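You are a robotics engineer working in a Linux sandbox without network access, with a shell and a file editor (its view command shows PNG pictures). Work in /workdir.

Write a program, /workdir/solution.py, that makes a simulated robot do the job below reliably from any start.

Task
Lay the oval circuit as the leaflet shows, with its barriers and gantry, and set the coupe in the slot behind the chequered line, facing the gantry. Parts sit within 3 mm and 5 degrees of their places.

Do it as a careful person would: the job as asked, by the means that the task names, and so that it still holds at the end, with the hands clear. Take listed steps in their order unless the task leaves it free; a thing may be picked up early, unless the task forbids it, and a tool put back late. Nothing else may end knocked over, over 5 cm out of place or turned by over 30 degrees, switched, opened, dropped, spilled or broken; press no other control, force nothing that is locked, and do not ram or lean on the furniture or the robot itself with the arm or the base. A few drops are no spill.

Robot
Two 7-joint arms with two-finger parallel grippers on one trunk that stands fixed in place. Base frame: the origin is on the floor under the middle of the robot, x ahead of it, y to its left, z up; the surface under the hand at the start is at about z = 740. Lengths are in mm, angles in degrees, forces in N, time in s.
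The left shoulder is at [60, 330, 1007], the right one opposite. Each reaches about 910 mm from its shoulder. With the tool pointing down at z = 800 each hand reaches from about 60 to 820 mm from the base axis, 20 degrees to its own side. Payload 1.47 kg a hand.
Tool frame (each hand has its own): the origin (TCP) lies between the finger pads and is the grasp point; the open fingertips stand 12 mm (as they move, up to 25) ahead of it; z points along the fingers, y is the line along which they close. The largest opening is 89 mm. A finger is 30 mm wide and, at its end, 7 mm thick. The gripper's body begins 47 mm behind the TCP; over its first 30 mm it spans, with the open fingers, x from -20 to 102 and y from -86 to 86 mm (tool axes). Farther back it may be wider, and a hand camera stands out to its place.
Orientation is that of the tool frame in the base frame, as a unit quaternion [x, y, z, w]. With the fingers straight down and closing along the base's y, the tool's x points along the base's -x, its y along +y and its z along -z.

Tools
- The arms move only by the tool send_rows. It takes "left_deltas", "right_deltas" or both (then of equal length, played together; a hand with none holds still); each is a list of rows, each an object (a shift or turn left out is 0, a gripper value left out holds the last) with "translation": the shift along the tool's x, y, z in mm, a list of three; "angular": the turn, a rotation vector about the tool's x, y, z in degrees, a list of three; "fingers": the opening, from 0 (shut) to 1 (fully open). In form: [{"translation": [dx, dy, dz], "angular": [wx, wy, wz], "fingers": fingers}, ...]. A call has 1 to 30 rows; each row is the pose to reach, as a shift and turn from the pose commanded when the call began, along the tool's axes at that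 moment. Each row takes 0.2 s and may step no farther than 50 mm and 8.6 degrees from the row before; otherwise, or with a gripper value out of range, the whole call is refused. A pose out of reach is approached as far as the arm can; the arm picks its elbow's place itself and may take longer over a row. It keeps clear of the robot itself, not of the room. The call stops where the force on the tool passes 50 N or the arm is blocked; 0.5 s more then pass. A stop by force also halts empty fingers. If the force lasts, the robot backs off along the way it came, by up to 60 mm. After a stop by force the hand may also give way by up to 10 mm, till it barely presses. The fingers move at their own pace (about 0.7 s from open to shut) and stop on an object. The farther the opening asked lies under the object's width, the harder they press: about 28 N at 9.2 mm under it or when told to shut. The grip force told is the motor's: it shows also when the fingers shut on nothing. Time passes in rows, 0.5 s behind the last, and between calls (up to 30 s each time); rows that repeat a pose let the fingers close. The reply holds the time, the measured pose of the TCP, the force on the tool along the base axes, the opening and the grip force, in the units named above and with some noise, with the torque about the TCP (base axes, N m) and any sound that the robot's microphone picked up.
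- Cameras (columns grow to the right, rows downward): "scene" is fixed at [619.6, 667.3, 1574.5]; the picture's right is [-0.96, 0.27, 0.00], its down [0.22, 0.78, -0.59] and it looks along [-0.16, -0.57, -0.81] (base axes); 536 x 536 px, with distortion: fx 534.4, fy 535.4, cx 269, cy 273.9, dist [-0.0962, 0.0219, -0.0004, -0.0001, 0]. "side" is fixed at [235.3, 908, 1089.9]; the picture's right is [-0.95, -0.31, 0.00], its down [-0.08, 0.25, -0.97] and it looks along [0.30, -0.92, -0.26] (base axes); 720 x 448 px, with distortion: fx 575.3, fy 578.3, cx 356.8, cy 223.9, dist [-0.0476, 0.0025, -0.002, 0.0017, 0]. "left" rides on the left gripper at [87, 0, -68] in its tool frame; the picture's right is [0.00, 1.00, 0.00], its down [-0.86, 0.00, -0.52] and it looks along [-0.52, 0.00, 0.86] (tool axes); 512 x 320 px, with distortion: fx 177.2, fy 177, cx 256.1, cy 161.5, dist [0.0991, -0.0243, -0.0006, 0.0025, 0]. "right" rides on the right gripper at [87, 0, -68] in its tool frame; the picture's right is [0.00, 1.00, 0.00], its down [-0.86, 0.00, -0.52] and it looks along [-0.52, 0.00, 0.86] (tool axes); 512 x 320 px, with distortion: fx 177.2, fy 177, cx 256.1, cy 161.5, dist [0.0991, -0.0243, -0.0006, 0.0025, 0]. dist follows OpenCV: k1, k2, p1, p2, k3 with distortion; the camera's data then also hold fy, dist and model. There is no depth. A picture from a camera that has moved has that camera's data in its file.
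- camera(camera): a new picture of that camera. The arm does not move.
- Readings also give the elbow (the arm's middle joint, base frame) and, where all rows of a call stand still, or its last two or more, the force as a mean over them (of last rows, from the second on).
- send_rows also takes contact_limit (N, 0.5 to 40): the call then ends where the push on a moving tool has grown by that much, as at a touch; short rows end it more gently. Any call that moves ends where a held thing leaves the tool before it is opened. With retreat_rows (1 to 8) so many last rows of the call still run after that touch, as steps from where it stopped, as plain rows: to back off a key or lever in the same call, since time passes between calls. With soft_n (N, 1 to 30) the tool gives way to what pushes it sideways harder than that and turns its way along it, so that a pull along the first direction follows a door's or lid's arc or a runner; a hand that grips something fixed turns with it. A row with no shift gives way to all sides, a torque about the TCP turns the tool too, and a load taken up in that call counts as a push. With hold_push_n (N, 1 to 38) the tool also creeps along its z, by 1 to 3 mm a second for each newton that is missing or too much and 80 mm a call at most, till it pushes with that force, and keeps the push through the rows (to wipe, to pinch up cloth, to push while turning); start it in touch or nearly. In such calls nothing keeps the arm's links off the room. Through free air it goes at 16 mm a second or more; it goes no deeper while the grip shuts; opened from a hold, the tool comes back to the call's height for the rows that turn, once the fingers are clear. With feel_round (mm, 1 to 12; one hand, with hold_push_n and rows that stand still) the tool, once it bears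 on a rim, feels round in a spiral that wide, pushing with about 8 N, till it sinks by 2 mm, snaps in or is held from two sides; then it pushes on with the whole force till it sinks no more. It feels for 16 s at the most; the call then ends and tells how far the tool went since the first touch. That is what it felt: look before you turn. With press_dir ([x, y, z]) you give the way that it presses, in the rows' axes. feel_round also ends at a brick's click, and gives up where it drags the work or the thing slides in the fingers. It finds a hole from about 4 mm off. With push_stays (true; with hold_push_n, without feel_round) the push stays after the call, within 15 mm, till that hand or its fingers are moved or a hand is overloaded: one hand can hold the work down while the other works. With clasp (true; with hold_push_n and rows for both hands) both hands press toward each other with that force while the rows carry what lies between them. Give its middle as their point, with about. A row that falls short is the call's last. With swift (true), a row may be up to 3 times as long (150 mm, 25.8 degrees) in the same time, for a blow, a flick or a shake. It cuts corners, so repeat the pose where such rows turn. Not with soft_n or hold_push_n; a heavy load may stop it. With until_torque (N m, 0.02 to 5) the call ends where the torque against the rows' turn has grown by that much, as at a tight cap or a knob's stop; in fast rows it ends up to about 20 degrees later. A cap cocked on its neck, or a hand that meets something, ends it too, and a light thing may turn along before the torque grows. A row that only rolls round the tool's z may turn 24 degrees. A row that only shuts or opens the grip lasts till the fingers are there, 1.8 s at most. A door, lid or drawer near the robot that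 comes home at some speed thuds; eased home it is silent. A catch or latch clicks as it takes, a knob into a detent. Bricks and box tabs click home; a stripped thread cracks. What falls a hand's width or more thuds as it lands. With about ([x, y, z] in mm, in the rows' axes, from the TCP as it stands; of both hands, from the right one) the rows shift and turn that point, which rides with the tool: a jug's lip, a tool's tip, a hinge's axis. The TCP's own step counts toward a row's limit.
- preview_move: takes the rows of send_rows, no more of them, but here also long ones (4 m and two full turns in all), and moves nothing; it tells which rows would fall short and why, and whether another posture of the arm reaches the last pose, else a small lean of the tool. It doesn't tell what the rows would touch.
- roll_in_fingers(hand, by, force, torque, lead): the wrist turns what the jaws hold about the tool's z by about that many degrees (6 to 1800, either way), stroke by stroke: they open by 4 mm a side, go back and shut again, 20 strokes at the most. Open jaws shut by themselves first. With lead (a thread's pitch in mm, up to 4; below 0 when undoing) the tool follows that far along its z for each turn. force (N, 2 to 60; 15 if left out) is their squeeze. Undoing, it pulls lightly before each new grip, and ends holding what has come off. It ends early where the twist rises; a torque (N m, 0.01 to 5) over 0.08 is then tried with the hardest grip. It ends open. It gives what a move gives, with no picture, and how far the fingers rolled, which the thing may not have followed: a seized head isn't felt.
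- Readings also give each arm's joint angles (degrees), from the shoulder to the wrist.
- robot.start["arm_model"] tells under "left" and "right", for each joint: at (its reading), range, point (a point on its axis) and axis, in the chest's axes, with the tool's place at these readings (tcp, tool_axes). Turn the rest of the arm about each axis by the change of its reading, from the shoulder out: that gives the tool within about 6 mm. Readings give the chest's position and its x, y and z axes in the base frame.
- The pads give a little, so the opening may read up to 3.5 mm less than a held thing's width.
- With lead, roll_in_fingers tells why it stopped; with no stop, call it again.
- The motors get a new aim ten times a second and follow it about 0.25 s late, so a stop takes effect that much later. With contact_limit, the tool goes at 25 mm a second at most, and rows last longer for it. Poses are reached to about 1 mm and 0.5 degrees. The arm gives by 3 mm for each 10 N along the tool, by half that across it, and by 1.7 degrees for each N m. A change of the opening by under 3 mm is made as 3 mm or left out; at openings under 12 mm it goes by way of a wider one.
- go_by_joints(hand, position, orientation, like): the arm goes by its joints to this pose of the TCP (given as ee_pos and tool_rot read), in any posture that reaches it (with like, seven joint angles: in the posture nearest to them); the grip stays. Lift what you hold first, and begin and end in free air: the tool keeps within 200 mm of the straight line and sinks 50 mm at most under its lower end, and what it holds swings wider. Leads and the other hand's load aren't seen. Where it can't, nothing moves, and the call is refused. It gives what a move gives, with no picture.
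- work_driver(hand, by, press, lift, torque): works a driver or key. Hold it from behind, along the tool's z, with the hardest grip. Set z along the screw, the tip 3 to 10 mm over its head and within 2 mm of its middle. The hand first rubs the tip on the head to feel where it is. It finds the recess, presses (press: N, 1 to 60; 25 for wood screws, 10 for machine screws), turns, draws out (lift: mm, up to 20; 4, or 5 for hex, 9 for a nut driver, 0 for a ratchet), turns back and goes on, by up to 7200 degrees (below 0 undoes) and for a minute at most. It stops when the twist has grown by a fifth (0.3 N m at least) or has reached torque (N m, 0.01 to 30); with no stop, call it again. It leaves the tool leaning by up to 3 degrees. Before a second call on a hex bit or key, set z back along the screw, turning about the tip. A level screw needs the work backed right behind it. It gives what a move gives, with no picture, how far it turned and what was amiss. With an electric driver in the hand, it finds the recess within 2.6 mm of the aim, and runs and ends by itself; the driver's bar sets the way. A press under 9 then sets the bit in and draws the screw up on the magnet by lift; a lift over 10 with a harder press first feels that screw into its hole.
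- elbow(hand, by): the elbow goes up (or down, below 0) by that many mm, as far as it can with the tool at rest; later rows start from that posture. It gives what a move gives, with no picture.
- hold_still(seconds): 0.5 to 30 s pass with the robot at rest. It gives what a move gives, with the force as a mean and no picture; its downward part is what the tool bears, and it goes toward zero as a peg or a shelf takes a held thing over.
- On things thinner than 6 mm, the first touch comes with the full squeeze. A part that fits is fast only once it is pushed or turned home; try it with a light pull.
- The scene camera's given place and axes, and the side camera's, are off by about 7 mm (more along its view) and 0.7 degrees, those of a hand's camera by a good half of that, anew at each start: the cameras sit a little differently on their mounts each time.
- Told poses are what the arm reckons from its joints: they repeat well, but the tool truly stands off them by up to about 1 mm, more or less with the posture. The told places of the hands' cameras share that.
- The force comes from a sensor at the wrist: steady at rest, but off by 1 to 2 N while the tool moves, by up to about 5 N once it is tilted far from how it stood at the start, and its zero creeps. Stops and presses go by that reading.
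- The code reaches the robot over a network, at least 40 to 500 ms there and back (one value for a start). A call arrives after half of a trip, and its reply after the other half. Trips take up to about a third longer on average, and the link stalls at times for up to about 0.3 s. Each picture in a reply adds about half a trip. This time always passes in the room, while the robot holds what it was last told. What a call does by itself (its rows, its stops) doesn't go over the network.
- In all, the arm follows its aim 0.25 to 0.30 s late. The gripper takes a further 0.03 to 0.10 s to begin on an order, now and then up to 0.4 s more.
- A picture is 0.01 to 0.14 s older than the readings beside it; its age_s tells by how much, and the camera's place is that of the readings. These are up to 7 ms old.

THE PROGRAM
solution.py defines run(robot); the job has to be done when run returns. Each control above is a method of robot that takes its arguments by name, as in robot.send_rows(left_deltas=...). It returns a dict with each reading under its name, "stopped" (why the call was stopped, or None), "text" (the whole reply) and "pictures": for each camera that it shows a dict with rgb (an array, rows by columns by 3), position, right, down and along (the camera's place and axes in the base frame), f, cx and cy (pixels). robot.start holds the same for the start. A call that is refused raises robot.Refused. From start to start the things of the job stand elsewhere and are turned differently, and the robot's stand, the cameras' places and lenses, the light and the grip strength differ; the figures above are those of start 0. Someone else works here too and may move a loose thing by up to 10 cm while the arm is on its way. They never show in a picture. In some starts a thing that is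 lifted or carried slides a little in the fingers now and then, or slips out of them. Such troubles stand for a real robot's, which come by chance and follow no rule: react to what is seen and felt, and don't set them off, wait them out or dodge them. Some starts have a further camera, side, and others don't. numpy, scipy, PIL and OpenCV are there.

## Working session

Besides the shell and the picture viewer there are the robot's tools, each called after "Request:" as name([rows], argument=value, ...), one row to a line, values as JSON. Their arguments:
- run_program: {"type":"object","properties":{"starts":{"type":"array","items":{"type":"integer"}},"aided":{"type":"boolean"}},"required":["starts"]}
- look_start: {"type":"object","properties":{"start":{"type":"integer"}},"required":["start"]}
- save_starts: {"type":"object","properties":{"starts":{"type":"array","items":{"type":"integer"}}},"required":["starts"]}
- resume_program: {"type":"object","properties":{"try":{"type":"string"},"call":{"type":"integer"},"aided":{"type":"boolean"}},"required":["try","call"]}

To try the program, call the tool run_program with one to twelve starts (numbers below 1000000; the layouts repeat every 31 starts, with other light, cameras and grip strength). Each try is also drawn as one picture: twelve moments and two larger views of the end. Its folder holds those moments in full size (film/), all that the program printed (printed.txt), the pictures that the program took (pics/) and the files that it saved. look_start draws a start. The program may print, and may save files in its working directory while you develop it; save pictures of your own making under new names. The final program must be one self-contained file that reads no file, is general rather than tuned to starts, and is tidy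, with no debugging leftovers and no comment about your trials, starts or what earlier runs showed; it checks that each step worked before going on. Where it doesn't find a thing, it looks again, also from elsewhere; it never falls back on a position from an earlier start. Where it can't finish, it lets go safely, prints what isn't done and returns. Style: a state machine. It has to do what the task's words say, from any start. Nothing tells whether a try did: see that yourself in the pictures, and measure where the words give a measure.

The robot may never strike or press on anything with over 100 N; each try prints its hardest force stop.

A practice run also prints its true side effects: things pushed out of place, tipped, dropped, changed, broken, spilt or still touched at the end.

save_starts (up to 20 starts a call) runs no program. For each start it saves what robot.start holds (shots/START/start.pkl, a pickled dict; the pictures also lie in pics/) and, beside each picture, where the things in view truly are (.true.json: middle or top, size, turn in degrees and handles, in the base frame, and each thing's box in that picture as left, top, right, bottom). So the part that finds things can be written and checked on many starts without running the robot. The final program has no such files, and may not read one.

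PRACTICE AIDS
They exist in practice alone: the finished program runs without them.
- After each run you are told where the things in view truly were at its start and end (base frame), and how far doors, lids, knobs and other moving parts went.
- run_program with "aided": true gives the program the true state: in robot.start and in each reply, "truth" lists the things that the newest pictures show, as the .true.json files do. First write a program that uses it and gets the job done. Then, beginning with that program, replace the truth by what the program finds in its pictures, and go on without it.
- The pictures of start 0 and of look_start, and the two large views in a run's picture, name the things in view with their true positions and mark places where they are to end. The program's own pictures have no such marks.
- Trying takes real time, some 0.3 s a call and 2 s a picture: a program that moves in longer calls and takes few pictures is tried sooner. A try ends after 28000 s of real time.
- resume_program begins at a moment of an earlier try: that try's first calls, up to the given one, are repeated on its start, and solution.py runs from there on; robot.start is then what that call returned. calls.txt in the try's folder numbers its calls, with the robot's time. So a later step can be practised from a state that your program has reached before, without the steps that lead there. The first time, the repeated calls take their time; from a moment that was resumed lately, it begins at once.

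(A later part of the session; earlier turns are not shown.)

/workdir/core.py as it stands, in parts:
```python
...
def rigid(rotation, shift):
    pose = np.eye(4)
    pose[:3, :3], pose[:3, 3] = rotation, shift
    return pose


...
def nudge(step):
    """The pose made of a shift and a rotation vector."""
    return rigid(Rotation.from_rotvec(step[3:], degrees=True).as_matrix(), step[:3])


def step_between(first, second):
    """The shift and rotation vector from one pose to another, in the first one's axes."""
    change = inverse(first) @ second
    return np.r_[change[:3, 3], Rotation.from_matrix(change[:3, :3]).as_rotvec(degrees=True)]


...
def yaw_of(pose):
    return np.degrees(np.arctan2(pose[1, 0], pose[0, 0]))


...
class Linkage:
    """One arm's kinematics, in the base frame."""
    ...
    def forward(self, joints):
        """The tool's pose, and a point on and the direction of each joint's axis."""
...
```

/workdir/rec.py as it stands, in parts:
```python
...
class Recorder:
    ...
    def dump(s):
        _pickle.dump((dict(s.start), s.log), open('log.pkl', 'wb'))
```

```bash
cd /workdir && cat src/c_vision.py src/d_mat.py
```

```text
# ---------------------------------------------------------------- pictures

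def blur(image, sigma):
    return cv2.GaussianBlur(image, (0, 0), sigma, borderType=cv2.BORDER_REPLICATE).reshape(image.shape)


def project(lens, points):
    """Pixels of points given in the camera's axes; lens is (fx, fy, cx, cy)."""
    return points[..., :2] / np.maximum(points[..., 2:], 1e-3) * lens[:2] + lens[2:]


def fill(image, pixels, value):
    cv2.fillPoly(image, [np.rint(np.clip(pixels, -3e4, 3e4) * 16).astype(np.int32)], value, shift=4)


class View:
    """A picture freed of distortion, and the pose of its camera."""

    def __init__(self, picture):
        self.lens = np.array([picture["f"], picture.get("fy", picture["f"]), picture["cx"], picture["cy"]], float)
        fx, fy, cx, cy = self.lens
        matrix = np.array([[fx, 0, cx], [0, fy, cy], [0, 0, 1]])
        height, width = picture["rgb"].shape[:2]
        u, v = cv2.initUndistortRectifyMap(matrix, np.array(picture.get("dist", [0] * 5), float), None, matrix,
                                           (width, height), cv2.CV_32F)
        self.image = cv2.remap(np.float32(picture["rgb"]), u, v, cv2.INTER_CUBIC, borderMode=cv2.BORDER_REPLICATE)
        self.usable = (u > 1) & (u < width - 2) & (v > 1) & (v < height - 2)
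        axes = Rotation.from_matrix(np.array([picture["right"], picture["down"], picture["along"]]).T)
        self.told = rigid(axes.as_matrix(), picture["position"])
        self.pose = self.told

    def pixels(self, points):
        return project(self.lens, apply(inverse(self.pose), points))


def render(model, pose, lens, shape):
    """Rows, columns, covered shares, points (in the part's axes) and normals of the pixels that show a part."""
    nearness, faces, first = np.zeros(shape, np.float32), np.zeros(shape, np.int32), 0
    for solid in model.solids:
        points = apply(pose, solid.points)
        pixels = project(lens, points)
        low = np.maximum(np.floor(pixels.min(0)), 0).astype(int)
        high = np.minimum(np.ceil(pixels.max(0)) + 1, shape[::-1]).astype(int)
        if (high > low).all():
            normals = solid.normals @ pose[:3, :3].T
            offsets = solid.offsets + normals @ pose[:3, 3]
            sides = len(offsets) - solid.caps
            reach = np.linalg.norm(points, axis=1)
            order = sorted(np.flatnonzero(offsets < -0.5), key=lambda i: (i >= sides, -reach[solid.faces[i]].mean()))
            index = np.zeros((high - low)[::-1], np.int32)
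            for i in order:
                fill(index, pixels[solid.faces[i]] - low, int(i) + 1)
            rows, cols = np.nonzero(index)
            index = index[rows, cols] - 1
            rows, cols = rows + low[1], cols + low[0]
            plane = (normals / np.minimum(offsets, -0.5)[:, None])[index]
            near = plane[:, 0] * (cols - lens[2]) / lens[0] + plane[:, 1] * (rows - lens[3]) / lens[1] + plane[:, 2]
            near = np.clip(near, 1 / points[:, 2].max(), 1 / points[:, 2].min())
            front = near > nearness[rows, cols]
            nearness[rows[front], cols[front]] = near[front]
            faces[rows[front], cols[front]] = index[front] + first
        first += len(solid.offsets)
    rows, cols = np.nonzero(nearness)
    inner = cv2.erode(np.uint8(nearness > 0), cv2.getStructuringElement(cv2.MORPH_CROSS, (3, 3)))
    rays = np.c_[(cols - lens[2]) / lens[0], (rows - lens[3]) / lens[1], np.ones(len(rows))]
    points = apply(inverse(pose), rays / nearness[rows, cols][:, None])
    return rows, cols, 0.5 + 0.5 * inner[rows, cols], points, model.normals[faces[rows, cols]]


Comparison = namedtuple("Comparison", "hessian gradient match seen")


def compare(model, pose, view, softness, hidden=None, show=None):
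    """Draws a part into a view; tells how well that matches and which move of the part would match better."""
    pose = inverse(view.pose) @ pose
    corners = apply(pose, model.corners)
    if corners[:, 2].min() < 15:
        return None
    pixels, margin = project(view.lens, corners), 6 + 3 * softness
    low = np.maximum(pixels.min(0) - margin, 0).astype(int)
    high = np.minimum(pixels.max(0) + margin + 1, view.usable.shape[::-1]).astype(int)
    if (high - low < 12).any():
        return None
    window = slice(low[1], high[1]), slice(low[0], high[0])
    image, usable = view.image[window], view.usable[window]
    if hidden is not None:
        usable = usable & ~hidden[window]
    height, width = usable.shape
    fine = 2 if softness else 3 if height * width > 12000 else 5
    lens = np.r_[view.lens[:2] * fine, (view.lens[2:] - low + 0.5) * fine - 0.5]
    rows, cols, share, points, normals = render(model, pose, lens, (height * fine, width * fine))
    cells = rows // fine * width + cols // fine

    def layer(weights):
        return np.bincount(cells, weights * share, height * width).reshape(height, width).astype(np.float32) / fine ** 2

    cover = layer(1)
    seen = float(cover[usable].sum())
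    if seen < 25:
        return None
    paint = model.paint(*points.T, normals)
    paints = np.unique(paint)
    brightness = PALETTE.mean(1)[paint] / 100
    shades = list(normals.T) + [normals[:, 2] * (points[:, 2] / model.corners[:, 2].max() - 1)]
    layers = np.dstack([layer(paint == p) for p in paints] + [layer(brightness * shade) for shade in shades])
    sharpness = np.hypot(0.6, softness)
    layers, alpha = blur(layers, sharpness), blur(cover, sharpness)[..., None]

    outside = np.float32(usable & (blur(cover, 1 + 0.7 * softness) < 0.04))[..., None]
    spread = 2 + softness
    ground = ((blur(image * outside, spread) + 0.01 * blur(image * outside, 3 * spread) + 1e-5 * MAT_COLOUR)
              / (blur(outside, spread) + 0.01 * blur(outside, 3 * spread) + 1e-5))
    mask = np.float32(usable)[..., None]
    if softness:
        image = blur(image * mask, softness) / (blur(mask, softness) + 1e-6)
    used = usable & (blur(cover, 1.2 + softness) > 0.03)
    mask = np.float32(used)[..., None]
    norm = blur(mask, 3 + 2 * softness)[used] + 1e-6

    def detail(stack):
        return stack[used] - 0.9 * blur(stack * mask, 3 + 2 * softness)[used] / norm

    usual = np.vstack([PALETTE[paints], np.zeros((4, 3))])
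    design, wanted = detail(layers), detail(image - (1 - alpha) * ground)
    weights = np.ones(len(design))
    stiffness = (0.3 + 3 * softness) * np.eye(len(usual))
    for _ in range(3):
        weighted = design.T * weights
        colours = np.linalg.solve(weighted @ design + stiffness, weighted @ wanted + stiffness @ usual)
        error = wanted - design @ colours
        size = np.linalg.norm(error, axis=1)
        noise = max(np.median(size), 4.0)
        weights = 1 / (1 + (size / (3.5 * noise)) ** 2)

    drawn = layers @ np.float32(colours)
    slope = [np.gradient(drawn, axis=axis) - ground * np.gradient(alpha, axis=axis) for axis in (1, 0)]
    place = blur(np.dstack([layer(c) for c in points.T] + [cover]), sharpness + 0.6)
    place = place[..., :3] / (place[..., 3:] + 1e-9)
    x, y, z = np.moveaxis(np.float32(apply(pose, place)), 2, 0)[..., None]
    along = [slope[0] * view.lens[0] / z, slope[1] * view.lens[1] / z]
    shift = np.float32(np.stack(along + [-(along[0] * x + along[1] * y) / z], -1) @ pose[:3, :3])
    turn = np.cross(place[:, :, None], shift) * np.float32(np.pi / 180)
    jacobian = -detail(np.concatenate([shift, turn], -1).reshape(height, width, 18)).reshape(-1, 6)
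    weighted = jacobian.T * np.repeat(weights, 3) / (3 * noise) ** 2

    actual = detail(image - ground)
    match = 1 - (error ** 2).sum() / ((actual ** 2).sum() + 1e-6)
    if show is not None:
        show.append((image, drawn + (1 - alpha) * ground, used, error, dict(zip(paints, colours))))
    return Comparison(weighted @ jacobian, weighted @ error.ravel(), match, seen)


Fit = namedtuple("Fit", "pose match seen")
FLAT = np.array([20, 20, 0.01, 0.01, 0.01, 30])
FREE = np.array([20, 20, 6, 10, 10, 30])


def fit(model, pose, views, freedom, stages=(2, 1, 0), start=None):
    """Moves a part from an expected pose till its drawing matches the views.

    freedom tells how far off that pose may be, along and about each of the part's axes.
    """
    expected, prior = pose, np.diag(1 / np.square(freedom))
    pose = pose if start is None else start
    for softness in stages:
        for _ in range(6):
            results = [r for r in (compare(model, pose, view, softness) for view in views) if r]
            if not results:
                return Fit(pose, 0.0, 0.0)
            step = np.linalg.solve(prior + sum(r.hessian for r in results),
                                   sum(r.gradient for r in results) - prior @ step_between(expected, pose))
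            step /= max(1.0, abs(step).max() / 4)
            pose = pose @ nudge(step)
            if abs(step).max() < 0.03 + 0.2 * softness:
                break
    seen = sum(r.seen for r in results)
    return Fit(pose, sum(r.match * r.seen for r in results) / seen, seen)


# ---------------------------------------------------------------- the work mat
# All places are given in the mat's frame: origin in the middle of its top, y along its length.

MAT_HEIGHT = 746.0
MAT_HALF = np.array([165.0, 430.0])
MAT_THICKNESS = 6.0
GRID = 50


def greenness(image):
    return (image[..., 1] - np.maximum(image[..., 0], image[..., 2])) / (image[..., 1] + 20)


def balance(view):
    """Takes the camera's brightness and colour cast out of a view, going by the mat."""
    smooth = blur(view.image, 1.5)
    mat = view.usable & (greenness(smooth) > 0.12)
    if mat.sum() > 500:
        view.image *= MAT_COLOUR / np.median(smooth[mat], 0)


def top_down(views, maps, xs, ys, z):
    """The mean of the views' maps on a level raster; 0 where no view sees it."""
    points = np.stack(np.broadcast_arrays(xs[:, None], ys[None, :], z), -1)
    total, weight = 0.0, 1e-3
    for view, values in zip(views, maps):
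        rays = points - view.pose[:3, 3]
        pixels = np.float32(view.pixels(points))
        steep = (rays[..., 2] ** 2 / (rays ** 2).sum(-1)) ** 2
        share = steep * cv2.remap(np.float32(view.usable), pixels, None, cv2.INTER_NEAREST)
        total, weight = total + share * cv2.remap(values, pixels, None, cv2.INTER_LINEAR), weight + share
    return np.float32(total / weight)


def find_mat(views, near, reach, turns):
    """The pose, within reach of the given one, at which the mat's outline covers most green; None if unseen."""
    maps = [np.clip((greenness(blur(view.image, 1.0)) - 0.08) * 20, -0.6, 1) for view in views]
    cell, best = 3.0, (0.08, None)
    xs, ys = (np.arange(-half - reach, half + reach + 1, cell) for half in MAT_HALF)
    size = tuple(np.rint(2 * MAT_HALF[::-1] / cell).astype(int))
    poses = [view.pose for view in views]
    for turn in turns:
        guess = near @ frame(yaw=turn)
        for view, pose in zip(views, poses):
            view.pose = inverse(guess) @ pose
        green = top_down(views, maps, xs, ys, 0.0)
        score = cv2.matchTemplate(green, np.ones(size[::-1], np.float32), cv2.TM_CCORR) / np.prod(size)
        i, j = np.unravel_index(score.argmax(), score.shape)
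        if score[i, j] > best[0]:
            best = score[i, j], guess @ frame(i * cell - reach - cell / 2, j * cell - reach - cell / 2)
    for view, pose in zip(views, poses):
        view.pose = pose
    return best[1]


def grid_samples():
    """Points on the mat's printed grid, away from its crossings, and the lines' directions there."""
    last = MAT_HALF // GRID * GRID
    points, directions = [], []
    for axis in (0, 1):
        for line in np.arange(-last[axis], last[axis] + 1, GRID):
            for along in np.arange(2.5 - last[1 - axis], last[1 - axis], 5):
                if abs((along + GRID / 2) % GRID - GRID / 2) > 4:
                    points.append((along, line, 0) if axis else (line, along, 0))
                    directions.append((1, 0, 0) if axis else (0, 1, 0))
    return np.array(points), np.array(directions)


GRID_POINTS, GRID_DIRECTIONS = grid_samples()


def trace_grid(view, light, bare, reach):
    """Grid points in view, the pixels where their lines truly run, and the directions across the lines."""
    pixels = view.pixels(GRID_POINTS)
    along = view.pixels(GRID_POINTS + GRID_DIRECTIONS) - pixels
    scale = np.linalg.norm(along, axis=1)
    cols, rows = np.clip(pixels, 0, np.array(bare.shape[::-1]) - 1).astype(int).T
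    chosen = bare[rows, cols] & (scale > 0.2) & (np.linalg.norm(GRID_POINTS - view.pose[:3, 3], axis=1) < 400)
    pixels, along = pixels[chosen], along[chosen]
    across = along[:, ::-1] * [-1, 1] / scale[chosen, None]
    offsets = np.arange(-reach - 4, reach + 4.01, 0.25)
    probes = (pixels[:, None, None] + offsets[:, None, None] * across[:, None, None]
              + np.arange(-2, 3)[:, None] * along[:, None, None])
    profile = map_coordinates(light, [probes[..., 1], probes[..., 0]], order=1, mode="nearest").mean(2)
    ridge, offsets = -gaussian_filter1d(profile, 4.5, axis=1, order=2)[:, 16:-16], offsets[16:-16]
    peak = ridge.argmax(1)
    inside = (peak > 0) & (peak < len(offsets) - 1)
    peak = np.clip(peak, 1, len(offsets) - 2)
    before, top, after = (ridge[np.arange(len(peak)), peak + k] for k in (-1, 0, 1))
    offset = offsets[peak] + 0.125 * (before - after) / np.minimum(before - 2 * top + after, -1e-9)
    good = inside & (top > 0.3 * np.median(top)) if len(top) else inside
    return GRID_POINTS[chosen][good], (pixels + offset[:, None] * across)[good], across[good]


def locate_camera(view, doubt, reaches):
    """Corrects a view's pose by the grid; tells how far off (mm) a point near the fingers may then be."""
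    bare = np.uint8(view.usable & (greenness(blur(view.image, 1.5)) > 0.12))
    bare = cv2.erode(bare, np.ones((7, 7), np.uint8), borderValue=0) > 0
    light = np.log(np.maximum(view.image.mean(2), 0) + 5)
    expected, prior = view.pose, np.diag(1 / np.repeat(doubt, 3) ** 2)
    for reach in reaches:
        points, pixels, across = trace_grid(view, light, bare, reach)
        if len(points) < 30:
            view.pose = expected
            return np.inf
        for _ in range(6):
            local = apply(inverse(view.pose), points)
            error = ((pixels - project(view.lens, local)) * across).sum(1)
            pull = across * view.lens[:2] / local[:, 2:]
            pull = np.c_[pull, -(pull * local[:, :2]).sum(1) / local[:, 2]]
            jacobian = -np.c_[pull, np.radians(np.cross(local, pull))]
            noise = max(1.48 * np.median(abs(error)), 0.08)
            weighted = jacobian.T / (1 + (error / (2 * noise)) ** 2) / (2 * noise) ** 2
            certainty = weighted @ jacobian + prior
            step = np.linalg.solve(certainty, weighted @ error - prior @ step_between(expected, view.pose))
            view.pose = view.pose @ nudge(step)
    if noise > 0.45:
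        view.pose = expected
        return np.inf
    lever = np.c_[np.eye(3), np.radians(np.cross(np.eye(3), [0, 35, 110])).T]
    return np.sqrt(np.trace(lever @ np.linalg.solve(certainty, lever.T)))
```

```bash
cd /workdir && cat src/f_arm.py rec.py ex1.py dv.py tab.py
```

```text
# ---------------------------------------------------------------- the arms

FULL_OPENING = 89.0
DOWN = frame(pitch=180)


def fingertip(opening):
    """How far the fingertips stand ahead of the TCP: the fingers swing forward as they shut."""
    return 12 + np.sqrt(55 ** 2 - (opening / 2 - 9) ** 2) - np.sqrt(55 ** 2 - (FULL_OPENING / 2 - 9) ** 2)


def hide_fingers(view, mount, opening, margin):
    """Marks the hand's own fingers in its camera's view as unusable."""
    inner, tip = opening / 2, fingertip(opening)
    pad = [(x, y, z) for x in (-15, 15) for y in (inner, inner + 7) for z in (tip, tip - 42)]
    bracket = [(x, y, z) for x in (-9, 9) for y in (inner + 5, inner + 13.5) for z in (tip - 6, tip - 42)]
    link = [(x, y, z) for x in (-18, 18) for y, z in ((inner + 2, tip - 40), (inner + 17, tip - 38), (inner + 42, tip - 62),
                                                       (inner + 42, -75), (0, -75))]
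    body = [(x, y, -47) for x in (-20, 40) for y in (0, 60)]
    mask = np.zeros(view.usable.shape, np.uint8)
    for points, side in itertools.product((pad, bracket, link, body), (1, -1)):
        pixels = project(view.lens, apply(inverse(mount), np.array(points) * [1, side, 1]))
        fill(mask, cv2.convexHull(np.float32(pixels))[:, 0], 1)
    view.usable &= cv2.dilate(mask, np.ones((2 * margin + 1,) * 2, np.uint8)) == 0


class Linkage:
    """One arm's kinematics, in the base frame."""

    def __init__(self, start, name):
        model = start["arm_model"][name]
        chest = rigid(np.array(start["chest axes"]).T, start["chest position"])
        self.zero, self.limits = np.array(model["at"]), np.array(model["range"])
        self.points = apply(chest, model["point"])
        axes = np.array(model["axis"]) @ chest[:3, :3].T
        self.axes = axes / np.linalg.norm(axes, axis=1)[:, None]
        self.tool = chest @ rigid(Rotation.from_matrix(np.array(model["tool_axes"]).T).as_matrix(), model["tcp"])

    def forward(self, joints):
        """The tool's pose, and a point on and the direction of each joint's axis."""
        turns = Rotation.from_rotvec(self.axes * (joints - self.zero)[:, None], degrees=True).as_matrix()
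        rotation, shift, points, axes = np.eye(3), np.zeros(3), [], []
        for turn, point, axis in zip(turns, self.points, self.axes):
            points.append(rotation @ point + shift)
            axes.append(rotation @ axis)
            rotation = rotation @ turn
            shift = points[-1] - rotation @ point
        return rigid(rotation, shift) @ self.tool, np.array(points), np.array(axes)

    def solve(self, pose, joints, moving=slice(None), steps=12):
        """Joint angles near the given ones that reach a pose, or None."""
        joints = np.array(joints, float)
        for _ in range(steps):
            tool, points, axes = self.forward(joints)
            error = np.r_[(pose[:3, 3] - tool[:3, 3]) / 300, Rotation.from_matrix(pose[:3, :3] @ tool[:3, :3].T).as_rotvec()]
            if abs(error).max() < 2e-3:
                return joints
            jacobian = np.vstack([np.cross(axes, tool[:3, 3] - points).T / 300, axes.T])[:, moving]
            step = jacobian.T @ np.linalg.solve(jacobian @ jacobian.T + 1e-3 * np.eye(6), error)
            joints[moving] += np.degrees(step) * min(1, 0.5 / abs(step).max())
        return None

    def upright(self, pose):
        """The posture for a pose with the elbow straight up, or None."""
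        out = pose[:2, 3] - self.points[0, :2]
        joints = np.array([np.degrees(np.arctan2(out[1], out[0])) * self.axes[0, 2], 25, 0, 105, 0, 50, 0])
        tool, _, axes = self.forward(joints)
        joints[6] = wrap(yaw_of(pose) - yaw_of(tool)) * np.sign(axes[6, 2])
        joints = self.solve(pose, joints, [0, 1, 3, 4, 5, 6], 25)
        if joints is not None:
            joints[6] = wrap(joints[6])
        return joints

    def slack(self, joints):
        """The degrees left before the nearest joint limit."""
        return min((joints - self.limits[:, 0]).min(), (self.limits[:, 1] - joints).min())


class Arm:
    """Moves one arm and takes its camera's pictures. Its poses are in the mat's frame."""

    def __init__(self, robot, name):
        self.robot, self.name = robot, name
        self.linkage = Linkage(robot.start, name)
        self.note(robot.start)
        self.told_mount = inverse(self.told) @ View(robot.start["pictures"][name]).told
        self.mount = self.told_mount
        self.mat = None
        self.drift = np.zeros(6)
        self.calibrated = False

    def note(self, reply):
        name = self.name
        self.told = rigid(Rotation.from_quat(reply[name + "_tool_rot"]).as_matrix(), reply[name + "_ee_pos"])
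        self.joints = np.array(reply[name + "_joint angles"])
        self.opening, self.force = reply[name + "_opening"], np.array(reply[name + "_force"])
        self.stopped = reply.get("stopped")

    @property
    def pose(self):
        pose = inverse(self.mat) @ self.told
        return rigid(nudge(self.drift)[:3, :3] @ pose[:3, :3], pose[:3, 3] + self.drift[:3])

    def in_base(self, pose):
        return self.mat @ rigid(nudge(-self.drift)[:3, :3] @ pose[:3, :3], pose[:3, 3] - self.drift[:3])

    def send(self, poses, opening=None, **options):
        """Plays one row for each pose."""
        here, rows = self.pose, []
        for pose in poses:
            step = step_between(here, pose)
            rows.append({"translation": step[:3].tolist(), "angular": step[3:].tolist()})
            if opening is not None:
                rows[-1]["fingers"] = float(np.clip(opening / FULL_OPENING, 0, 1))
        self.note(self.robot.send_rows(**{self.name + "_deltas": rows}, **options))

    def move(self, pose, pace=35.0, **options):
        """Goes straight to a nearby pose; tells whether it got there."""
        here = self.pose
        step = step_between(here, pose)
        count = int(max(np.linalg.norm(step[:3]) / pace, np.linalg.norm(step[3:]) / 7)) + 1
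        return self.follow([here @ nudge(step * (i + 1) / count) for i in range(count)], **options)

    def follow(self, path, **options):
        """Goes through poses that lie one row apart; tells whether it got to the last."""
        for first in range(0, len(path), 22):
            part = path[first:first + 22]
            self.send(part, **options)
            distance, angle = gap_between(self.pose, part[-1])
            if self.stopped or distance > 5 or angle > 2:
                return False
        return True

    def set_opening(self, opening):
        self.send([self.pose], opening)

    def travel(self, pose):
        """Goes by the joints to a pose in free air, elbow up; tells whether it got there."""
        target = self.in_base(pose)
        joints = self.linkage.upright(target)
        if joints is None:
            return False
        try:
            self.note(self.robot.go_by_joints(hand=self.name, position=target[:3, 3].tolist(), like=joints.tolist(),
                                              orientation=Rotation.from_matrix(target[:3, :3]).as_quat().tolist()))
        except self.robot.Refused:
            return False
        return not self.stopped and gap_between(self.pose, pose)[0] < 8

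    def look(self):
        """Takes a picture, and learns from the mat's grid in it where the hand truly is."""
        view = View(self.robot.camera(camera=self.name)["pictures"][self.name])
        hide_fingers(view, self.mount, self.opening, 2 if self.calibrated else 12)
        balance(view)
        view.arm = self
        view.pose = inverse(self.mat) @ self.told @ self.mount
        if self.calibrated:
            view.doubt = locate_camera(view, (1.0, 0.25), (4, 2, 1.5))
        else:
            shift = find_mat([view], np.eye(4), 45, [0])
            view.pose = view.pose if shift is None else inverse(shift) @ view.pose
            view.doubt = locate_camera(view, (8.0, 1.5), (9, 6, 3, 1.5, 1.5))
        if self.calibrated:
            reckoned, seen = inverse(self.mat) @ self.told, view.pose @ inverse(self.mount)
            turn = Rotation.from_matrix(seen[:3, :3] @ reckoned[:3, :3].T).as_rotvec(degrees=True)
            self.drift = np.r_[seen[:3, 3] - reckoned[:3, 3], turn]
        view.tool = self.pose
        return view


def calibrate(arms, views):
    """Finds where the mat lies and how the hands' cameras truly sit, from views located on its grid."""
    views = [view for view in views if view.doubt < 1.5]
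    guess = arms[0].mat

    def unpack(values):
        fixes = {arm: nudge(values[3 + 6 * i:9 + 6 * i]) for i, arm in enumerate(arms)}
        return guess @ frame(values[0], values[1], yaw=values[2]), fixes

    def errors(values):
        mat, fixes = unpack(values)
        misses = [step_between(mat @ view.pose, view.told @ fixes[view.arm]) / np.repeat([0.7, 0.2], 3) for view in views]
        return np.concatenate(misses + [values[:3] / 50, values[3:] / np.tile(np.repeat([4, 0.5], 3), len(arms))])

    mat, fixes = unpack(least_squares(errors, np.zeros(3 + 6 * len(arms)), loss="soft_l1", f_scale=2).x)
    for arm in arms:
        arm.mat, arm.mount, arm.drift = mat, arm.told_mount @ fixes[arm], np.zeros(6)
        arm.calibrated = sum(view.arm is arm for view in views) >= 3



import pickle as _pickle, time as _time
class Recorder:
    def __init__(s, robot):
        s._r = robot; s.start = robot.start; s.Refused = robot.Refused; s.log = []
    def __getattr__(s, name):
        def call(**kw):
            t = _time.time()
            try:
                r = getattr(s._r, name)(**kw)
            except s._r.Refused as e:
                s.log.append((name, kw, str(e))); print('   REFUSED', name, e); raise
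            s.log.append((name, kw, dict(r, wall=_time.time() - t)))
            if r.get('stopped') and 'as much as was asked' not in r['stopped']: print('   STOP', len(s.log), r['stopped'])
            return r
        return call
    def dump(s):
        _pickle.dump((dict(s.start), s.log), open('log.pkl', 'wb'))
np.set_printoptions(precision=2, suppress=True, linewidth=160)
def run(robot):
    robot = Recorder(robot)
    try:
        arms = [Arm(robot, n) for n in ('left', 'right')]
        mat = find_mat([View(p) for p in robot.start['pictures'].values()], frame(560, 0, MAT_HEIGHT), 240, range(-12, 13, 3))
        for a in arms: a.mat = mat
        parks = {a: inverse(mat) @ frame(*p) @ DOWN for a, p in zip(arms, ((380, 450, 1020), (330, -330, 1050)))}
        print(arms[1].travel(parks[arms[1]]))
        views = []
        for a, s in zip(arms, (1, -1)):
            for x, y, yaw in ((-80, 215, 0), (60, 215, 0), (0, 340, -90), (0, 110, -90)):
                ok = a.travel(frame(x, s * y, 135, s * yaw) @ DOWN)
                v = a.look(); views.append(v)
                print(a.name, ok, a.joints, 'doubt', v.doubt, step_between(inverse(mat) @ v.told, v.pose))
            if s == 1: a.travel(parks[a])
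        calibrate(arms, views)
        print(arms[0].mat[:3, 3], yaw_of(arms[0].mat), [step_between(a.told_mount, a.mount) for a in arms])
        for v in views: print(step_between(arms[0].mat @ v.pose, v.told @ inverse(v.arm.told_mount) @ v.arm.mount))
        a = arms[1]
        rng = np.random.default_rng(int(abs(mat[1, 3]) * 7))
        for k in range(2):
            T = frame(rng.uniform(-70, 50), rng.uniform(-130, -30), 100, rng.choice([45, 135, -45, -90])) @ DOWN
            if not a.travel(T): continue
            for z in (85, 78, 70):
                T[2, 3] = z
                for i in range(3):
                    a.move(T); e = step_between(levelled(T, z), a.pose @ DOWN @ frame(yaw=yaw_of(T) - yaw_of(T @ DOWN)))
                    print('z', z, 'err', a.pose[:3, 3] - T[:3, 3], step_between(T, a.pose)[3:])
            T[2, 3] = 100; a.move(T)
    finally:
        robot.dump()
import pickle,time
from core import *
from mont import mont,gam
np.set_printoptions(precision=2,suppress=True,linewidth=170)
def V(p,b):
    v=View(p); v.pose=frame(-b[0],-b[1],-746)@v.told
    g=v.image.reshape(-1,3); m=(g[:,1]>1.2*g[:,0])&(g[:,1]>1.2*g[:,2])&(g[:,1]>40)
    v.image*=MAT_COLOUR/np.median(g[m],0)
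    return v
def six(T): 
    e=Rotation.from_matrix(T[:3,:3]).as_euler('ZYX',degrees=True); return np.r_[T[:3,3],e]
def showfit(model,pose,views,path='v/a.png',px=600,soft=0):
    ims=[]
    for v in views:
        s=[]; r=compare(model,pose,v,soft,show=s)
        if not r: continue
        im,dr,used,err,col=s[0]; e=np.zeros_like(im); e[used]=err*2; k=px/max(im.shape[1],im.shape[0]*1.3)
        for a in (im,dr,e+128): ims.append(cv2.resize(gam(np.clip(a,0,255),.8) if a is im or a is dr else np.uint8(np.clip(a,0,255)),None,fx=k,fy=k,interpolation=cv2.INTER_CUBIC))
        print('match %.3f'%r.match,{int(a):b.round().tolist() for a,b in col.items()})
    mont(ims,3,path,1)
import json,glob,pickle,sys
import numpy as np
def things(k):
    out={}
    for f in glob.glob(f'shots/{k}/pics/*.true.json'):
        for t in json.load(open(f))['things']:
            out[(t['name'],tuple(t['centre']))]=t
    return list(out.values())
if __name__=='__main__':
  for k in list(range(33))+[62,93,124]:
    T=things(k)
    s=pickle.load(open(f'shots/{k}/start.pkl','rb'))
    b=[t for t in T if t['name'].startswith('circuit')][0]
    tt=[t for t in T if t['name'].startswith('term')]
    print(k,len(T),'board',b['centre'],b['yaw'],'term',[(t['centre'],t['yaw']) for t in tt],len(s['pictures']), [ (t['name'][:7],t['tilt']) for t in T if t['tilt']], sorted(set(t['name'] for t in T)-{'curved track piece','crash barrier','short track piece','start gantry','racing coupe','circuit work board','terminal track'}))
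```

View /workdir/start0/pics/000_scene.png

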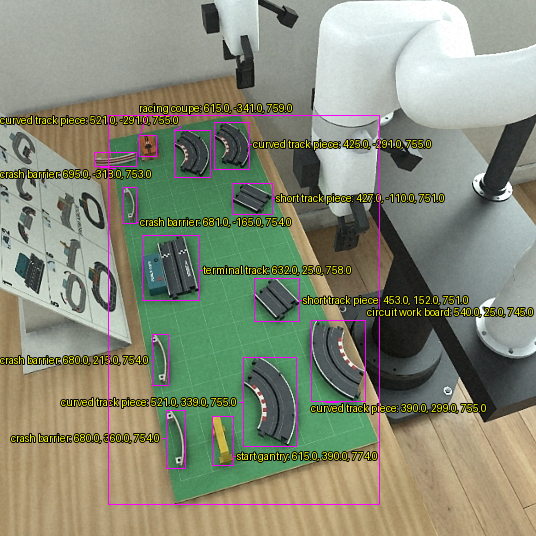

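```bash
cd /workdir && ls runs runs/008_start0 runs/008_start0/pics v | head -80; cat runs/008_start0/printed.txt | head -50; cat mont.py; cat shots/0/pics/*scene*.true.json | head -c 1500
```

```text
runs:
003_start2
004_start0
005_start5
006_start23
007_start6
008_start0
008_start10
008_start13
008_start14
008_start17
008_start23
008_start24
008_start26
008_start29
008_start30
008_start4
008_start7

runs/008_start0:
calls.txt
film
film.png
log.pkl
pics
printed.txt
solution.py

runs/008_start0/pics:
000_left.json
000_left.png
000_right.json
000_right.png
000_scene.json
000_scene.png
000_side.json
000_side.png
004_left.json
004_left.png
006_left.json
006_left.png
009_left.json
009_left.png
011_left.json
011_left.png
015_right.json
015_right.png
017_right.json
017_right.png
020_right.json
020_right.png
022_right.json
022_right.png

v:
a.png
b.png
bar.png
curve.png
gantry.png
short.png
term.png
True
left True [  15.4   -3.9   -1.6  136.5   -0.1   47.5 -166. ] doubt 0.1256976901674615 [-9.34 -2.02  9.81 -0.1  -0.29  0.22]
left True [  12.5   20.1   -2.4  105.6    1.    54.3 -170.3] doubt 0.1711310884133396 [-9.44 -2.53  9.63 -0.23 -0.32  0.22]
left True [ -0.4   8.   -2.8 122.3   0.5  49.5  86.7] doubt 0.1904967229034372 [ 0.31  5.   13.82 -0.14 -0.3   0.24]
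left True [ 22.8  15.    0.  112.8  -0.1  52.1 113.1] doubt 0.12304315302925686 [  0.06 -38.28 -11.91  -0.22  -0.23   0.24]
right True [  19.8   -2.4   -1.5  134.8   -0.1   47.6 -161.6] doubt 0.1544414489353672 [-7.2  -1.21  9.21  0.03  0.27  0.24]
right True [  13.4   21.4    0.3  103.6   -0.2   55.1 -166. ] doubt 0.191952295328185 [-6.77 -1.67  8.96 -0.06  0.24  0.24]
right True [  6.6   8.   -6.  122.3   1.3  49.7  89.6] doubt 0.24902591208525662 [ 0.31 -8.25  4.97  0.08  0.37  0.3 ]
right True [ 26.5  17.7  -0.5 109.    0.3  53.5 116. ] doubt 0.1555441164354582 [ 0.14 34.28 30.75 -0.05  0.4   0.33]
[539.52  23.21 746.  ] 0.30823743610494436 [array([-2.83, -4.04,  8.44, -0.17, -0.12, -0.03]), array([-0.62, -1.04,  9.41,  0.  ,  0.46,  0.01])]
[ 0.68 -0.25 -0.32 -0.06  0.01  0.01]
[ 0.03  0.25 -0.13  0.06  0.04  0.01]
[ 0.03 -3.29 -1.92 -0.02  0.02 -0.01]
[-0.66 39.89 23.97  0.06 -0.05 -0.01]
[ 0.75 -0.01  0.1  -0.03  0.04  0.04]
[-0.44  0.45  0.33  0.06  0.06  0.04]
[ 0.44  1.48  0.95 -0.08 -0.07 -0.02]
[ -0.72 -41.04 -24.86   0.05  -0.1   -0.05]
z 85 err [0.12 0.15 0.4 ] [ 0.04  0.11 -0.13]
z 85 err [-0.28  0.45  0.1 ] [-0.11  0.04  0.34]
z 85 err [ 0.62 -0.16  0.1 ] [-0.11  0.04 -0.02]
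z 78 err [-0.48  0.05 -0.7 ] [-0.11  0.04 -0.13]
z 78 err [-0.78 -0.35  0.7 ] [ 0.27 -0.24 -0.13]
z 78 err [ 0.72  0.14 -1.1 ] [-0.26 -0.02  0.34]
z 70 err [ 0.02 -0.15  1.  ] [-0.11  0.04 -0.02]
z 70 err [-0.18  0.15 -0.3 ] [ 0.27 -0.24 -0.02]
z 70 err [ 0.12  0.35 -0.2 ] [-0.11  0.04 -0.13]
z 85 err [ 0.74 -0.44  1.2 ] [0.   0.   0.23]
z 85 err [-0.56 -0.03 -0.8 ] [-0.    0.   -0.28]
z 85 err [ 0.64 -0.34 -0.5 ] [-0.    0.   -0.28]
z 78 err [-0.36  0.26  0.4 ] [0.   0.   0.23]
z 78 err [-0.16  0.26  0.7 ] [0.   0.   0.23]
z 78 err [ 0.74  0.16 -0.3 ] [-0.    0.   -0.28]
z 70 err [-0.66 -0.43 -0.5 ] [0.   0.   0.23]
z 70 err [0.34 0.56 0.3 ] [-0.    0.   -0.28]
z 70 err [ 0.24 -0.64  0.1 ] [0.   0.   0.23]
from geo import *
import sys
def mont(ims,n,path='v/a.png',scale=2):
    ims=[Image.fromarray(np.ascontiguousarray(i)) for i in ims]
    ims=[i.resize((int(i.width*scale),int(i.height*scale)),Image.LANCZOS) for i in ims]
    w=max(i.width for i in ims); h=max(i.height for i in ims)
    W=Image.new('RGB',(w*n,h*((len(ims)+n-1)//n)))
    for k,i in enumerate(ims): W.paste(i,((k%n)*w,(k//n)*h))
    W.save(path)
def gam(im,g=0.6): return (255*(im/255.)**g).astype(np.uint8)
{"time_s": 0.0, "things": [{"name": "curved track piece", "centre": [425.0, -291.0, 755.0], "size": [161.0, 73.0, 18.0], "yaw": -90.0, "tilt": 0, "foot_top_z": [746.0, 764.0], "box": [214, 122, 249, 169]}, {"name": "crash barrier", "centre": [681.0, -165.0, 754.0], "size": [94.0, 17.0, 16.0], "yaw": -90.0, "tilt": 0, "foot_top_z": [746.0, 762.0], "box": [123, 187, 136, 223]}, {"name": "curved track piece", "centre": [390.0, 299.0, 755.0], "size": [161.0, 73.0, 18.0], "yaw": 94.0, "tilt": 0, "foot_top_z": [746.0, 764.0], "box": [311, 320, 365, 401]}, {"name": "crash barrier", "centre": [680.0, 215.0, 754.0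], "size": [94.0, 17.0, 16.0], "yaw": -90.0, "tilt": 0, "foot_top_z": [746.0, 762.0], "box": [152, 334, 168, 385]}, {"name": "curved track piece", "centre": [521.0, -291.0, 755.0], "size": [161.0, 73.0, 18.0], "yaw": -90.0, "tilt": 0, "foot_top_z": [746.0, 764.0], "box": [174, 130, 210, 177]}, {"name": "crash barrier", "centre": [695.0, -318.0, 753.0], "size": [94.0, 17.0, 16.0], "yaw": 170.0, "tilt": 14, "foot_top_z": [740.0, 767.0], "box": [94, 152, 136, 166]}, {"name": "curved track piece", "centre": [521.0, 339.0, 755.0], "size": [161.0, 73.0, 18.0], "yaw": -90.0, "tilt": 0, "foot_top_z": [746.0, 764.0], "box": [243, 357, 296, 446]}, {"name": "crash barrier", "centre": [680.0, 360.0, 754.0], "size": [94.0, 17.0, 16.0], "yaw": -90.0, "tilt": 0, "foot_top_z": [746.0, 762.0], "box": [166, 410, 185, 468]}, {"name": "short track piece", "centre": [453.0, 152.0, 751.0], "size":
```

```bash
cd /workdir && cat > an1.py <<'E'
import pickle,sys
from core import *
np.set_printoptions(precision=2,suppress=True,linewidth=190)
for k in (0,4):
    st,log=pickle.load(open(f'runs/008_start{k}/log.pkl','rb'))
    L=Linkage(st,'right')
    cmd=None
    for name,kw,r in log:
        if not isinstance(r,dict) or 'right_ee_pos' not in r: continue
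        m=rigid(Rotation.from_quat(r['right_tool_rot']).as_matrix(),r['right_ee_pos'])
        if name=='go_by_joints' and kw['hand']=='right':
            cmd=rigid(Rotation.from_quat(kw['orientation']).as_matrix(),kw['position'])
        elif name=='send_rows':
            row=kw['right_deltas'][-1]; cmd=cmd@nudge(np.r_[row['translation'],row['angular']])
        else: continue
        j=np.array(r['right_joint angles'])
        fk=L.forward(j)[0]
        print(name[:4],'m-cmd',step_between(cmd,m),'j',j,'fk-m',step_between(m,fk)[:3], r['t'])
E
python an1.py
```

```text
go_b m-cmd [ 0.    0.3  -0.2   0.11  0.    0.11] j [ -9.9 -41.9   6.9 138.4   4.6  83.4 174.9] fk-m [-0.32 -0.01 -0.07] 7.3
go_b m-cmd [0.6  0.3  0.1  0.   0.11 0.23] j [  19.8   -2.4   -1.5  134.8   -0.1   47.6 -161.6] fk-m [-0.4   0.72 -0.94] 29.6
go_b m-cmd [-0.1  -0.1   0.3   0.    0.11  0.23] j [  13.4   21.4    0.3  103.6   -0.2   55.1 -166. ] fk-m [-0.26  0.19 -0.46] 31.5
go_b m-cmd [ 0.1   0.1  -0.3   0.08 -0.08 -0.16] j [  6.6   8.   -6.  122.3   1.3  49.7  89.6] fk-m [-0.75 -0.08 -0.09] 37.6
go_b m-cmd [ 1.   -0.1   0.3  -0.16  0.    0.16] j [ 26.5  17.7  -0.5 109.    0.3  53.5 116. ] fk-m [-0.08 -0.29 -0.27] 40.0
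go_b m-cmd [-0.02  0.38  0.1   0.15  0.06 -0.13] j [ 29.5  26.3   0.4 102.5  -0.3  51.1  74.6] fk-m [-0.2   0.25 -0.04] 42.8
send m-cmd [-0.02  0.15 -0.3   0.19  0.17 -0.26] j [ 29.6  27.8   0.3 102.7  -0.3  49.4  74.6] fk-m [ 0.17 -0.64 -0.53] 43.7
send m-cmd [-0.53  0.03 -0.4   0.09  0.21  0.07] j [ 29.7  27.9   0.3 102.6  -0.2  49.6  75.1] fk-m [-0.65 -0.59 -0.25] 44.6
send m-cmd [ 0.02 -0.3  -0.5  -0.02  0.26  0.05] j [ 29.5  28.    0.3 102.5  -0.3  49.6  74.6] fk-m [ 0.56 -0.19  0.07] 45.6
send m-cmd [-0.32  0.    0.2  -0.13  0.3  -0.08] j [ 29.6  28.5   0.3 103.   -0.3  48.6  74.6] fk-m [ 0.26 -0.26 -0.72] 46.5
send m-cmd [-0.63  0.8  -0.5   0.15  0.06 -0.21] j [ 29.3  28.2   0.5 103.5   0.1  48.1  74.3] fk-m [ 0.04 -0.26  0.38] 47.3
send m-cmd [-0.22  0.19  0.6  -0.11  0.04  0.12] j [ 29.7  28.8   0.2 102.6  -0.2  48.7  75.1] fk-m [-0.32 -0.85 -0.68] 48.2
send m-cmd [-0.09  0.29 -0.4  -0.21  0.09  0.1 ] j [ 29.6  29.2   0.3 103.1  -0.3  47.8  74.6] fk-m [-0.14 -0.48 -0.45] 49.1
send m-cmd [-0.32  0.32 -0.1   0.06 -0.15  0.07] j [ 29.3  29.1   0.5 103.6   0.1  47.1  74.3] fk-m [ 0.12 -0.1  -0.35] 50.0
send m-cmd [-0.48 -0.01  0.1  -0.04 -0.11 -0.06] j [ 29.6  29.4   0.3 103.1  -0.3  47.7  74.6] fk-m [0.07 0.17 0.21] 50.8
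send m-cmd [ 0.26  1.05  0.8  -0.3  -0.12 -0.19] j [ 29.5  26.5   0.3 102.1  -0.2  51.5  74.5] fk-m [-0.02 -0.74 -0.86] 51.7
go_b m-cmd [ 0.58 -0.21  0.4   0.    0.    0.08] j [  22.9   24.     0.9  106.    -0.5   50.  -111.1] fk-m [-0.39  0.21 -0.56] 56.2
send m-cmd [-0.25  0.   -0.8   0.    0.    0.31] j [  22.8   25.4    1.   106.4   -0.6   48.2 -111.1] fk-m [ 0.67  0.48 -0.08] 57.1
send m-cmd [ 0.12 -0.41 -0.   -0.    0.    0.03] j [  22.7   25.4    1.1  106.7   -0.7   47.9 -111.4] fk-m [-0.37  0.22 -0.49] 57.9
send m-cmd [-0.57 -0.21  0.5  -0.    0.   -0.25] j [  22.7   25.5    1.1  106.5   -0.7   48.  -111.5] fk-m [ 0.42  0.26 -0.42] 58.8
send m-cmd [-0.13 -0.27  0.1   0.    0.   -0.02] j [  22.8   26.     1.1  106.8   -0.7   47.2 -110.9] fk-m [ 0.38  0.62 -0.73] 59.7
send m-cmd [ 0.16 -0.2  -0.6   0.    0.    0.21] j [  22.8   26.     1.1  106.8   -0.7   47.2 -110.9] fk-m [ 0.52  0.48 -0.43] 60.6
send m-cmd [-0.25  0.43 -0.3  -0.    0.   -0.07] j [  22.6   26.2    1.2  106.7   -0.7   47.1 -111.4] fk-m [ 0.18  0.08 -0.3 ] 61.4
send m-cmd [-0.09 -0.34  0.2   0.    0.    0.16] j [  22.7   26.8    1.1  107.3   -0.7   45.9 -110.9] fk-m [ 0.14  0.34 -0.31] 62.3
send m-cmd [ 0.06  0.3  -0.1  -0.    0.   -0.12] j [  22.6   27.     1.2  106.9   -0.8   46.1 -111.3] fk-m [-0.58  0.22  0.06] 63.2
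send m-cmd [-0.56  0.01 -0.2   0.    0.    0.11] j [  22.6   26.9    1.1  107.1   -0.7   46.  -110.9] fk-m [-0.26  0.17  0.08] 64.0
send m-cmd [-0.11 -0.34 -0.3  -0.15 -0.06  0.09] j [  24.6   23.9   -0.9  106.2    0.5   49.9 -111.9] fk-m [0.86 0.03 0.19] 65.1
go_b m-cmd [-0.5   0.4   0.2   0.11  0.   -0.11] j [   9.8  -41.8   -6.7  138.4   -4.6   83.3 -174.8] fk-m [-0.2  -0.19 -0.02] 2.7
go_b m-cmd [ 0.4  -0.9  -0.1  -0.11  0.    0.  ] j [  17.7    2.4    1.2  129.2    0.1   48.3 -161.1] fk-m [-0.49 -0.01 -0.56] 22.9
go_b m-cmd [ 0.4  -1.    0.5  -0.11  0.11  0.  ] j [  14.1   26.2    0.4   96.3   -0.1   57.6 -165.5] fk-m [-0.1  -0.06 -0.83] 24.5
go_b m-cmd [ 0.1  -0.4   0.2   0.    0.16  0.16] j [  4.9  12.3  -2.5 116.5   0.5  51.2  92.2] fk-m [-0.2  -0.01 -0.59] 31.2
go_b m-cmd [-1.8   0.6  -0.4   0.    0.32 -0.  ] j [ 27.   22.7  -0.3 101.5  -0.2  55.9 116.9] fk-m [ 0.58 -0.34 -0.5 ] 32.7
go_b m-cmd [-0.39 -0.76 -0.1  -0.15  0.06 -0.01] j [ 24.   35.4  -1.3  87.8   1.   57.  157.1] fk-m [ 0.38 -0.1   0.17] 34.5
send m-cmd [-0.34  0.22 -0.7  -0.26  0.02 -0.14] j [ 24.2  36.3  -1.4  88.8   1.1  55.  157.1] fk-m [ 0.05 -0.52 -0.27] 35.4
send m-cmd [ 0.4  -0.1   0.1  -0.3   0.12 -0.26] j [ 24.1  36.4  -1.4  88.9   1.1  54.8 156.9] fk-m [-0.15 -0.23 -0.16] 36.2
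send m-cmd [ 0.08 -0.64  0.    0.3  -0.12  0.09] j [ 24.6  36.1  -1.7  89.3   0.7  54.2 157.8] fk-m [-0.28  0.68 -0.55] 37.0
send m-cmd [ 0.24 -0.31  0.5   0.26 -0.02 -0.03] j [ 24.2  37.   -1.4  89.1   1.1  54.  157. ] fk-m [-0.15 -0.11 -0.08] 37.8
send m-cmd [ 0.34  0.01 -0.1   0.21  0.09 -0.15] j [ 24.2  36.9  -1.4  89.1   1.1  54.1 157. ] fk-m [0.02 0.02 0.08] 38.6
send m-cmd [-0.55  0.3   0.5   0.17  0.19 -0.27] j [ 24.2  37.2  -1.4  88.8   1.1  54.1 157. ] fk-m [ 0.02 -0.37  0.02] 39.4
send m-cmd [ 0.15 -0.12  0.4   0.12  0.3   0.08] j [ 24.3  37.6  -1.6  89.4   1.3  53.1 157.3] fk-m [-0.32  0.13 -0.16] 40.2
send m-cmd [-0.45 -0.1   0.21  0.19 -0.17 -0.05] j [ 24.3  37.4  -1.5  89.8   1.2  52.4 156.9] fk-m [-0.19  0.03 -0.37] 41.1
send m-cmd [-0.07  0.35  0.11  0.15 -0.06 -0.16] j [ 24.3  37.6  -1.5  89.5   1.2  53.1 156.9] fk-m [0.31 0.27 0.54] 41.9
send m-cmd [ 0.91  0.59  0.41  0.11  0.04 -0.28] j [ 24.4  35.1  -1.7  88.3   1.3  56.7 156.9] fk-m [-0.33  0.27 -0.38] 42.7
go_b m-cmd [-0.05 -0.21 -0.5  -0.08 -0.08  0.11] j [ 22.   36.9   3.   85.2  -2.2  57.9 -64.7] fk-m [ 0.47  0.23 -0.72] 47.8
send m-cmd [ 0.27  0.61 -1.   -0.16 -0.16  0.3 ] j [ 22.   38.3   3.   85.7  -2.3  56.1 -64.5] fk-m [ 0.4  -0.44  0.7 ] 48.6
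send m-cmd [ 0.02 -0.    0.2  -0.08  0.24 -0.08] j [ 21.5  38.1   3.3  86.3  -2.   55.7 -65.4] fk-m [-0.85  0.04  0.42] 49.5
send m-cmd [ 0.06  0.19  0.6  -0.16  0.16  0.1 ] j [ 22.   38.2   3.   85.9  -2.3  56.  -64.5] fk-m [ 0.5  -0.38 -0.01] 50.3
send m-cmd [ 0.82  0.4  -0.4  -0.16  0.16  0.21] j [ 23.4  38.7   1.1  86.1  -0.8  55.3 -65.4] fk-m [-0.52 -0.27  0.67] 51.1
send m-cmd [ 0.57 -0.11 -0.1  -0.16 -0.   -0.17] j [ 23.3  38.5   1.2  86.5  -1.   55.  -65.8] fk-m [-0.32  0.01 -0.42] 51.9
send m-cmd [ 0.42 -0.62  0.1  -0.16 -0.16  0.02] j [ 23.4  38.5   1.1  86.4  -0.9  55.  -65.4] fk-m [ 0.13  0.49 -1.01] 52.7
send m-cmd [ 0.54 -0.51  0.3  -0.16 -0.32  0.21] j [ 23.4  39.4   1.1  86.4  -1.   54.2 -65.3] fk-m [-0.14  0.43 -0.25] 53.5
send m-cmd [ 0.08  0.08  0.4  -0.08  0.08 -0.17] j [ 22.9  39.4   1.5  86.4  -0.6  54.2 -66.3] fk-m [ 0.33  0.01 -0.2 ] 54.4
send m-cmd [ 0.43  0.57  0.5  -0.16  0.   -0.06] j [ 23.4  39.4   1.1  86.4  -1.   54.2 -65.3] fk-m [-0.34  0.03 -0.15] 55.2
send m-cmd [ 0.47 -0.12 -0.1  -0.32 -0.    0.04] j [ 23.2  36.7   1.4  85.5  -1.   57.7 -65.3] fk-m [ 0.12  0.06 -0.62] 56.1
```

```bash
cd /workdir && cat > an1.py <<'E'
import pickle,sys,glob
from core import *
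np.set_printoptions(precision=2,suppress=True,linewidth=190)
E=[]
for f in sorted(glob.glob('runs/008_start*/log.pkl')):
    st,log=pickle.load(open(f,'rb'))
    cmd=None
    for name,kw,r in log:
        if not isinstance(r,dict) or 'right_ee_pos' not in r: continue
        m=rigid(Rotation.from_quat(r['right_tool_rot']).as_matrix(),r['right_ee_pos'])
        if name=='go_by_joints' and kw['hand']=='right':
            cmd=rigid(Rotation.from_quat(kw['orientation']).as_matrix(),kw['position'])
        elif name=='send_rows':
            row=kw['right_deltas'][-1]; cmd=cmd@nudge(np.r_[row['translation'],row['angular']])
            E.append(np.r_[m[:3,3]-cmd[:3,3],step_between(cmd,m)[3:]])
        else: continue
        if 'start0' in f and name=='send_rows': print('cmd',cmd[:3,3],round(yaw_of(cmd),2),'m',m[:3,3],round(yaw_of(m),2),r['right_tool_rot'])
E=np.array(E); print(E.mean(0),E.std(0),abs(E).max(0))
E
python an1.py
```

```text
cmd [554.42 -46.11 831.1 ] -44.82 m [554.3 -46.2 831.4] -44.56 [0.925, -0.379, 0.001, 0.0]
cmd [554.29 -46.25 830.7 ] -44.95 m [553.9 -45.9 831.1] -45.03 [0.924, -0.383, 0.0, 0.001]
cmd [554.57 -46.7  830.6 ] -44.62 m [554.8 -46.5 831.1] -44.67 [0.925, -0.38, 0.0, 0.001]
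cmd [553.93 -46.52 823.5 ] -44.64 m [553.7 -46.3 823.3] -44.56 [0.925, -0.379, 0.0, 0.001]
cmd [554.41 -46.57 824.2 ] -44.77 m [553.4 -46.7 824.7] -44.56 [0.925, -0.379, -0.001, -0.003]
cmd [555.19 -46.22 823.5 ] -44.9 m [554.9 -46.2 822.9] -45.03 [0.924, -0.383, -0.001, 0.002]
cmd [554.47 -46.36 816.6 ] -44.57 m [554.2 -46.5 817. ] -44.67 [0.925, -0.38, 0.0, 0.001]
cmd [554.45 -46.2  815.6 ] -44.59 m [554.  -46.2 815.7] -44.67 [0.925, -0.38, -0.001, -0.003]
cmd [554.63 -46.34 815.9 ] -44.62 m [554.3 -46.  815.8] -44.56 [0.925, -0.379, 0.0, 0.001]
cmd [554.45 -46.67 846.1 ] -44.75 m [553.9 -47.6 845.3] -44.56 [0.925, -0.379, -0.001, 0.002]
cmd [ 569.32 -106.82  831.4 ] 135.39 m [ 569.5 -107.   832.2] 135.08 [0.382, 0.924, 0.0, 0.0]
cmd [ 568.58 -106.39  830.2 ] 135.62 m [ 568.2 -106.6  830.2] 135.59 [0.378, 0.926, 0.0, 0.0]
cmd [ 569.14 -106.35  831.  ] 135.34 m [ 569.4 -106.9  830.5] 135.59 [0.378, 0.926, 0.0, 0.0]
cmd [ 568.5  -106.01  824.5 ] 135.06 m [ 568.4 -106.3  824.4] 135.08 [0.382, 0.924, 0.0, 0.0]
cmd [ 568.86 -106.27  824.1 ] 135.29 m [ 568.6 -106.3  824.7] 135.08 [0.382, 0.924, 0.0, 0.0]
cmd [ 569.02 -106.53  823.4 ] 135.52 m [ 569.5 -106.4  823.7] 135.59 [0.378, 0.926, 0.0, 0.0]
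cmd [ 568.28 -106.7   815.7 ] 135.24 m [ 568.1 -107.   815.5] 135.08 [0.382, 0.924, 0.0, 0.0]
cmd [ 568.94 -106.26  816.2 ] 135.47 m [ 569.1 -106.   816.3] 135.59 [0.378, 0.926, 0.0, 0.0]
cmd [ 568.6  -106.82  815.9 ] 135.19 m [ 569.  -107.2  816.1] 135.08 [0.382, 0.924, 0.0, 0.0]
cmd [ 568.35 -106.18  845.8 ] 135.42 m [ 568.2 -106.5  846.1] 135.33 [0.38, 0.925, 0.001, 0.001]
[-0.03 -0.03 -0.01  0.01 -0.   -0.01] [0.36 0.34 0.41 0.15 0.15 0.15] [1.25 0.94 1.2  0.36 0.41 0.34]
```

```bash
cd /workdir && cat > ex2.py <<'E'

def run(robot):
    robot = Recorder(robot)
    try:
        out=open('out.txt','w')
        def go(t=(0,0,0),a=(0,0,0),n=1):
            r=robot.send_rows(right_deltas=[{'translation':[x*(i+1)/n for x in t],'angular':[x*(i+1)/n for x in a]} for i in range(n)])
            print(t,a,r['right_ee_pos'],r['right_tool_rot'],r['right_joint angles'],file=out)
        go((-60,0,120),n=5)
        for i in range(3): go()
        for i in range(9): go((0.25,0,0))
        for i in range(9): go((0,0,0.25))
        for i in range(6): go(a=(0,0,0.15))
        for i in range(6): go(a=(0,0.15,0))
        go(a=(0,0,30),n=5)
        for i in range(9): go((0.25,0,0))
        for i in range(4): go((0,0,5))
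        out.close()
    finally:
        robot.dump()
E
cat core.py rec.py ex2.py > solution.py
```

```text
(no output)
```

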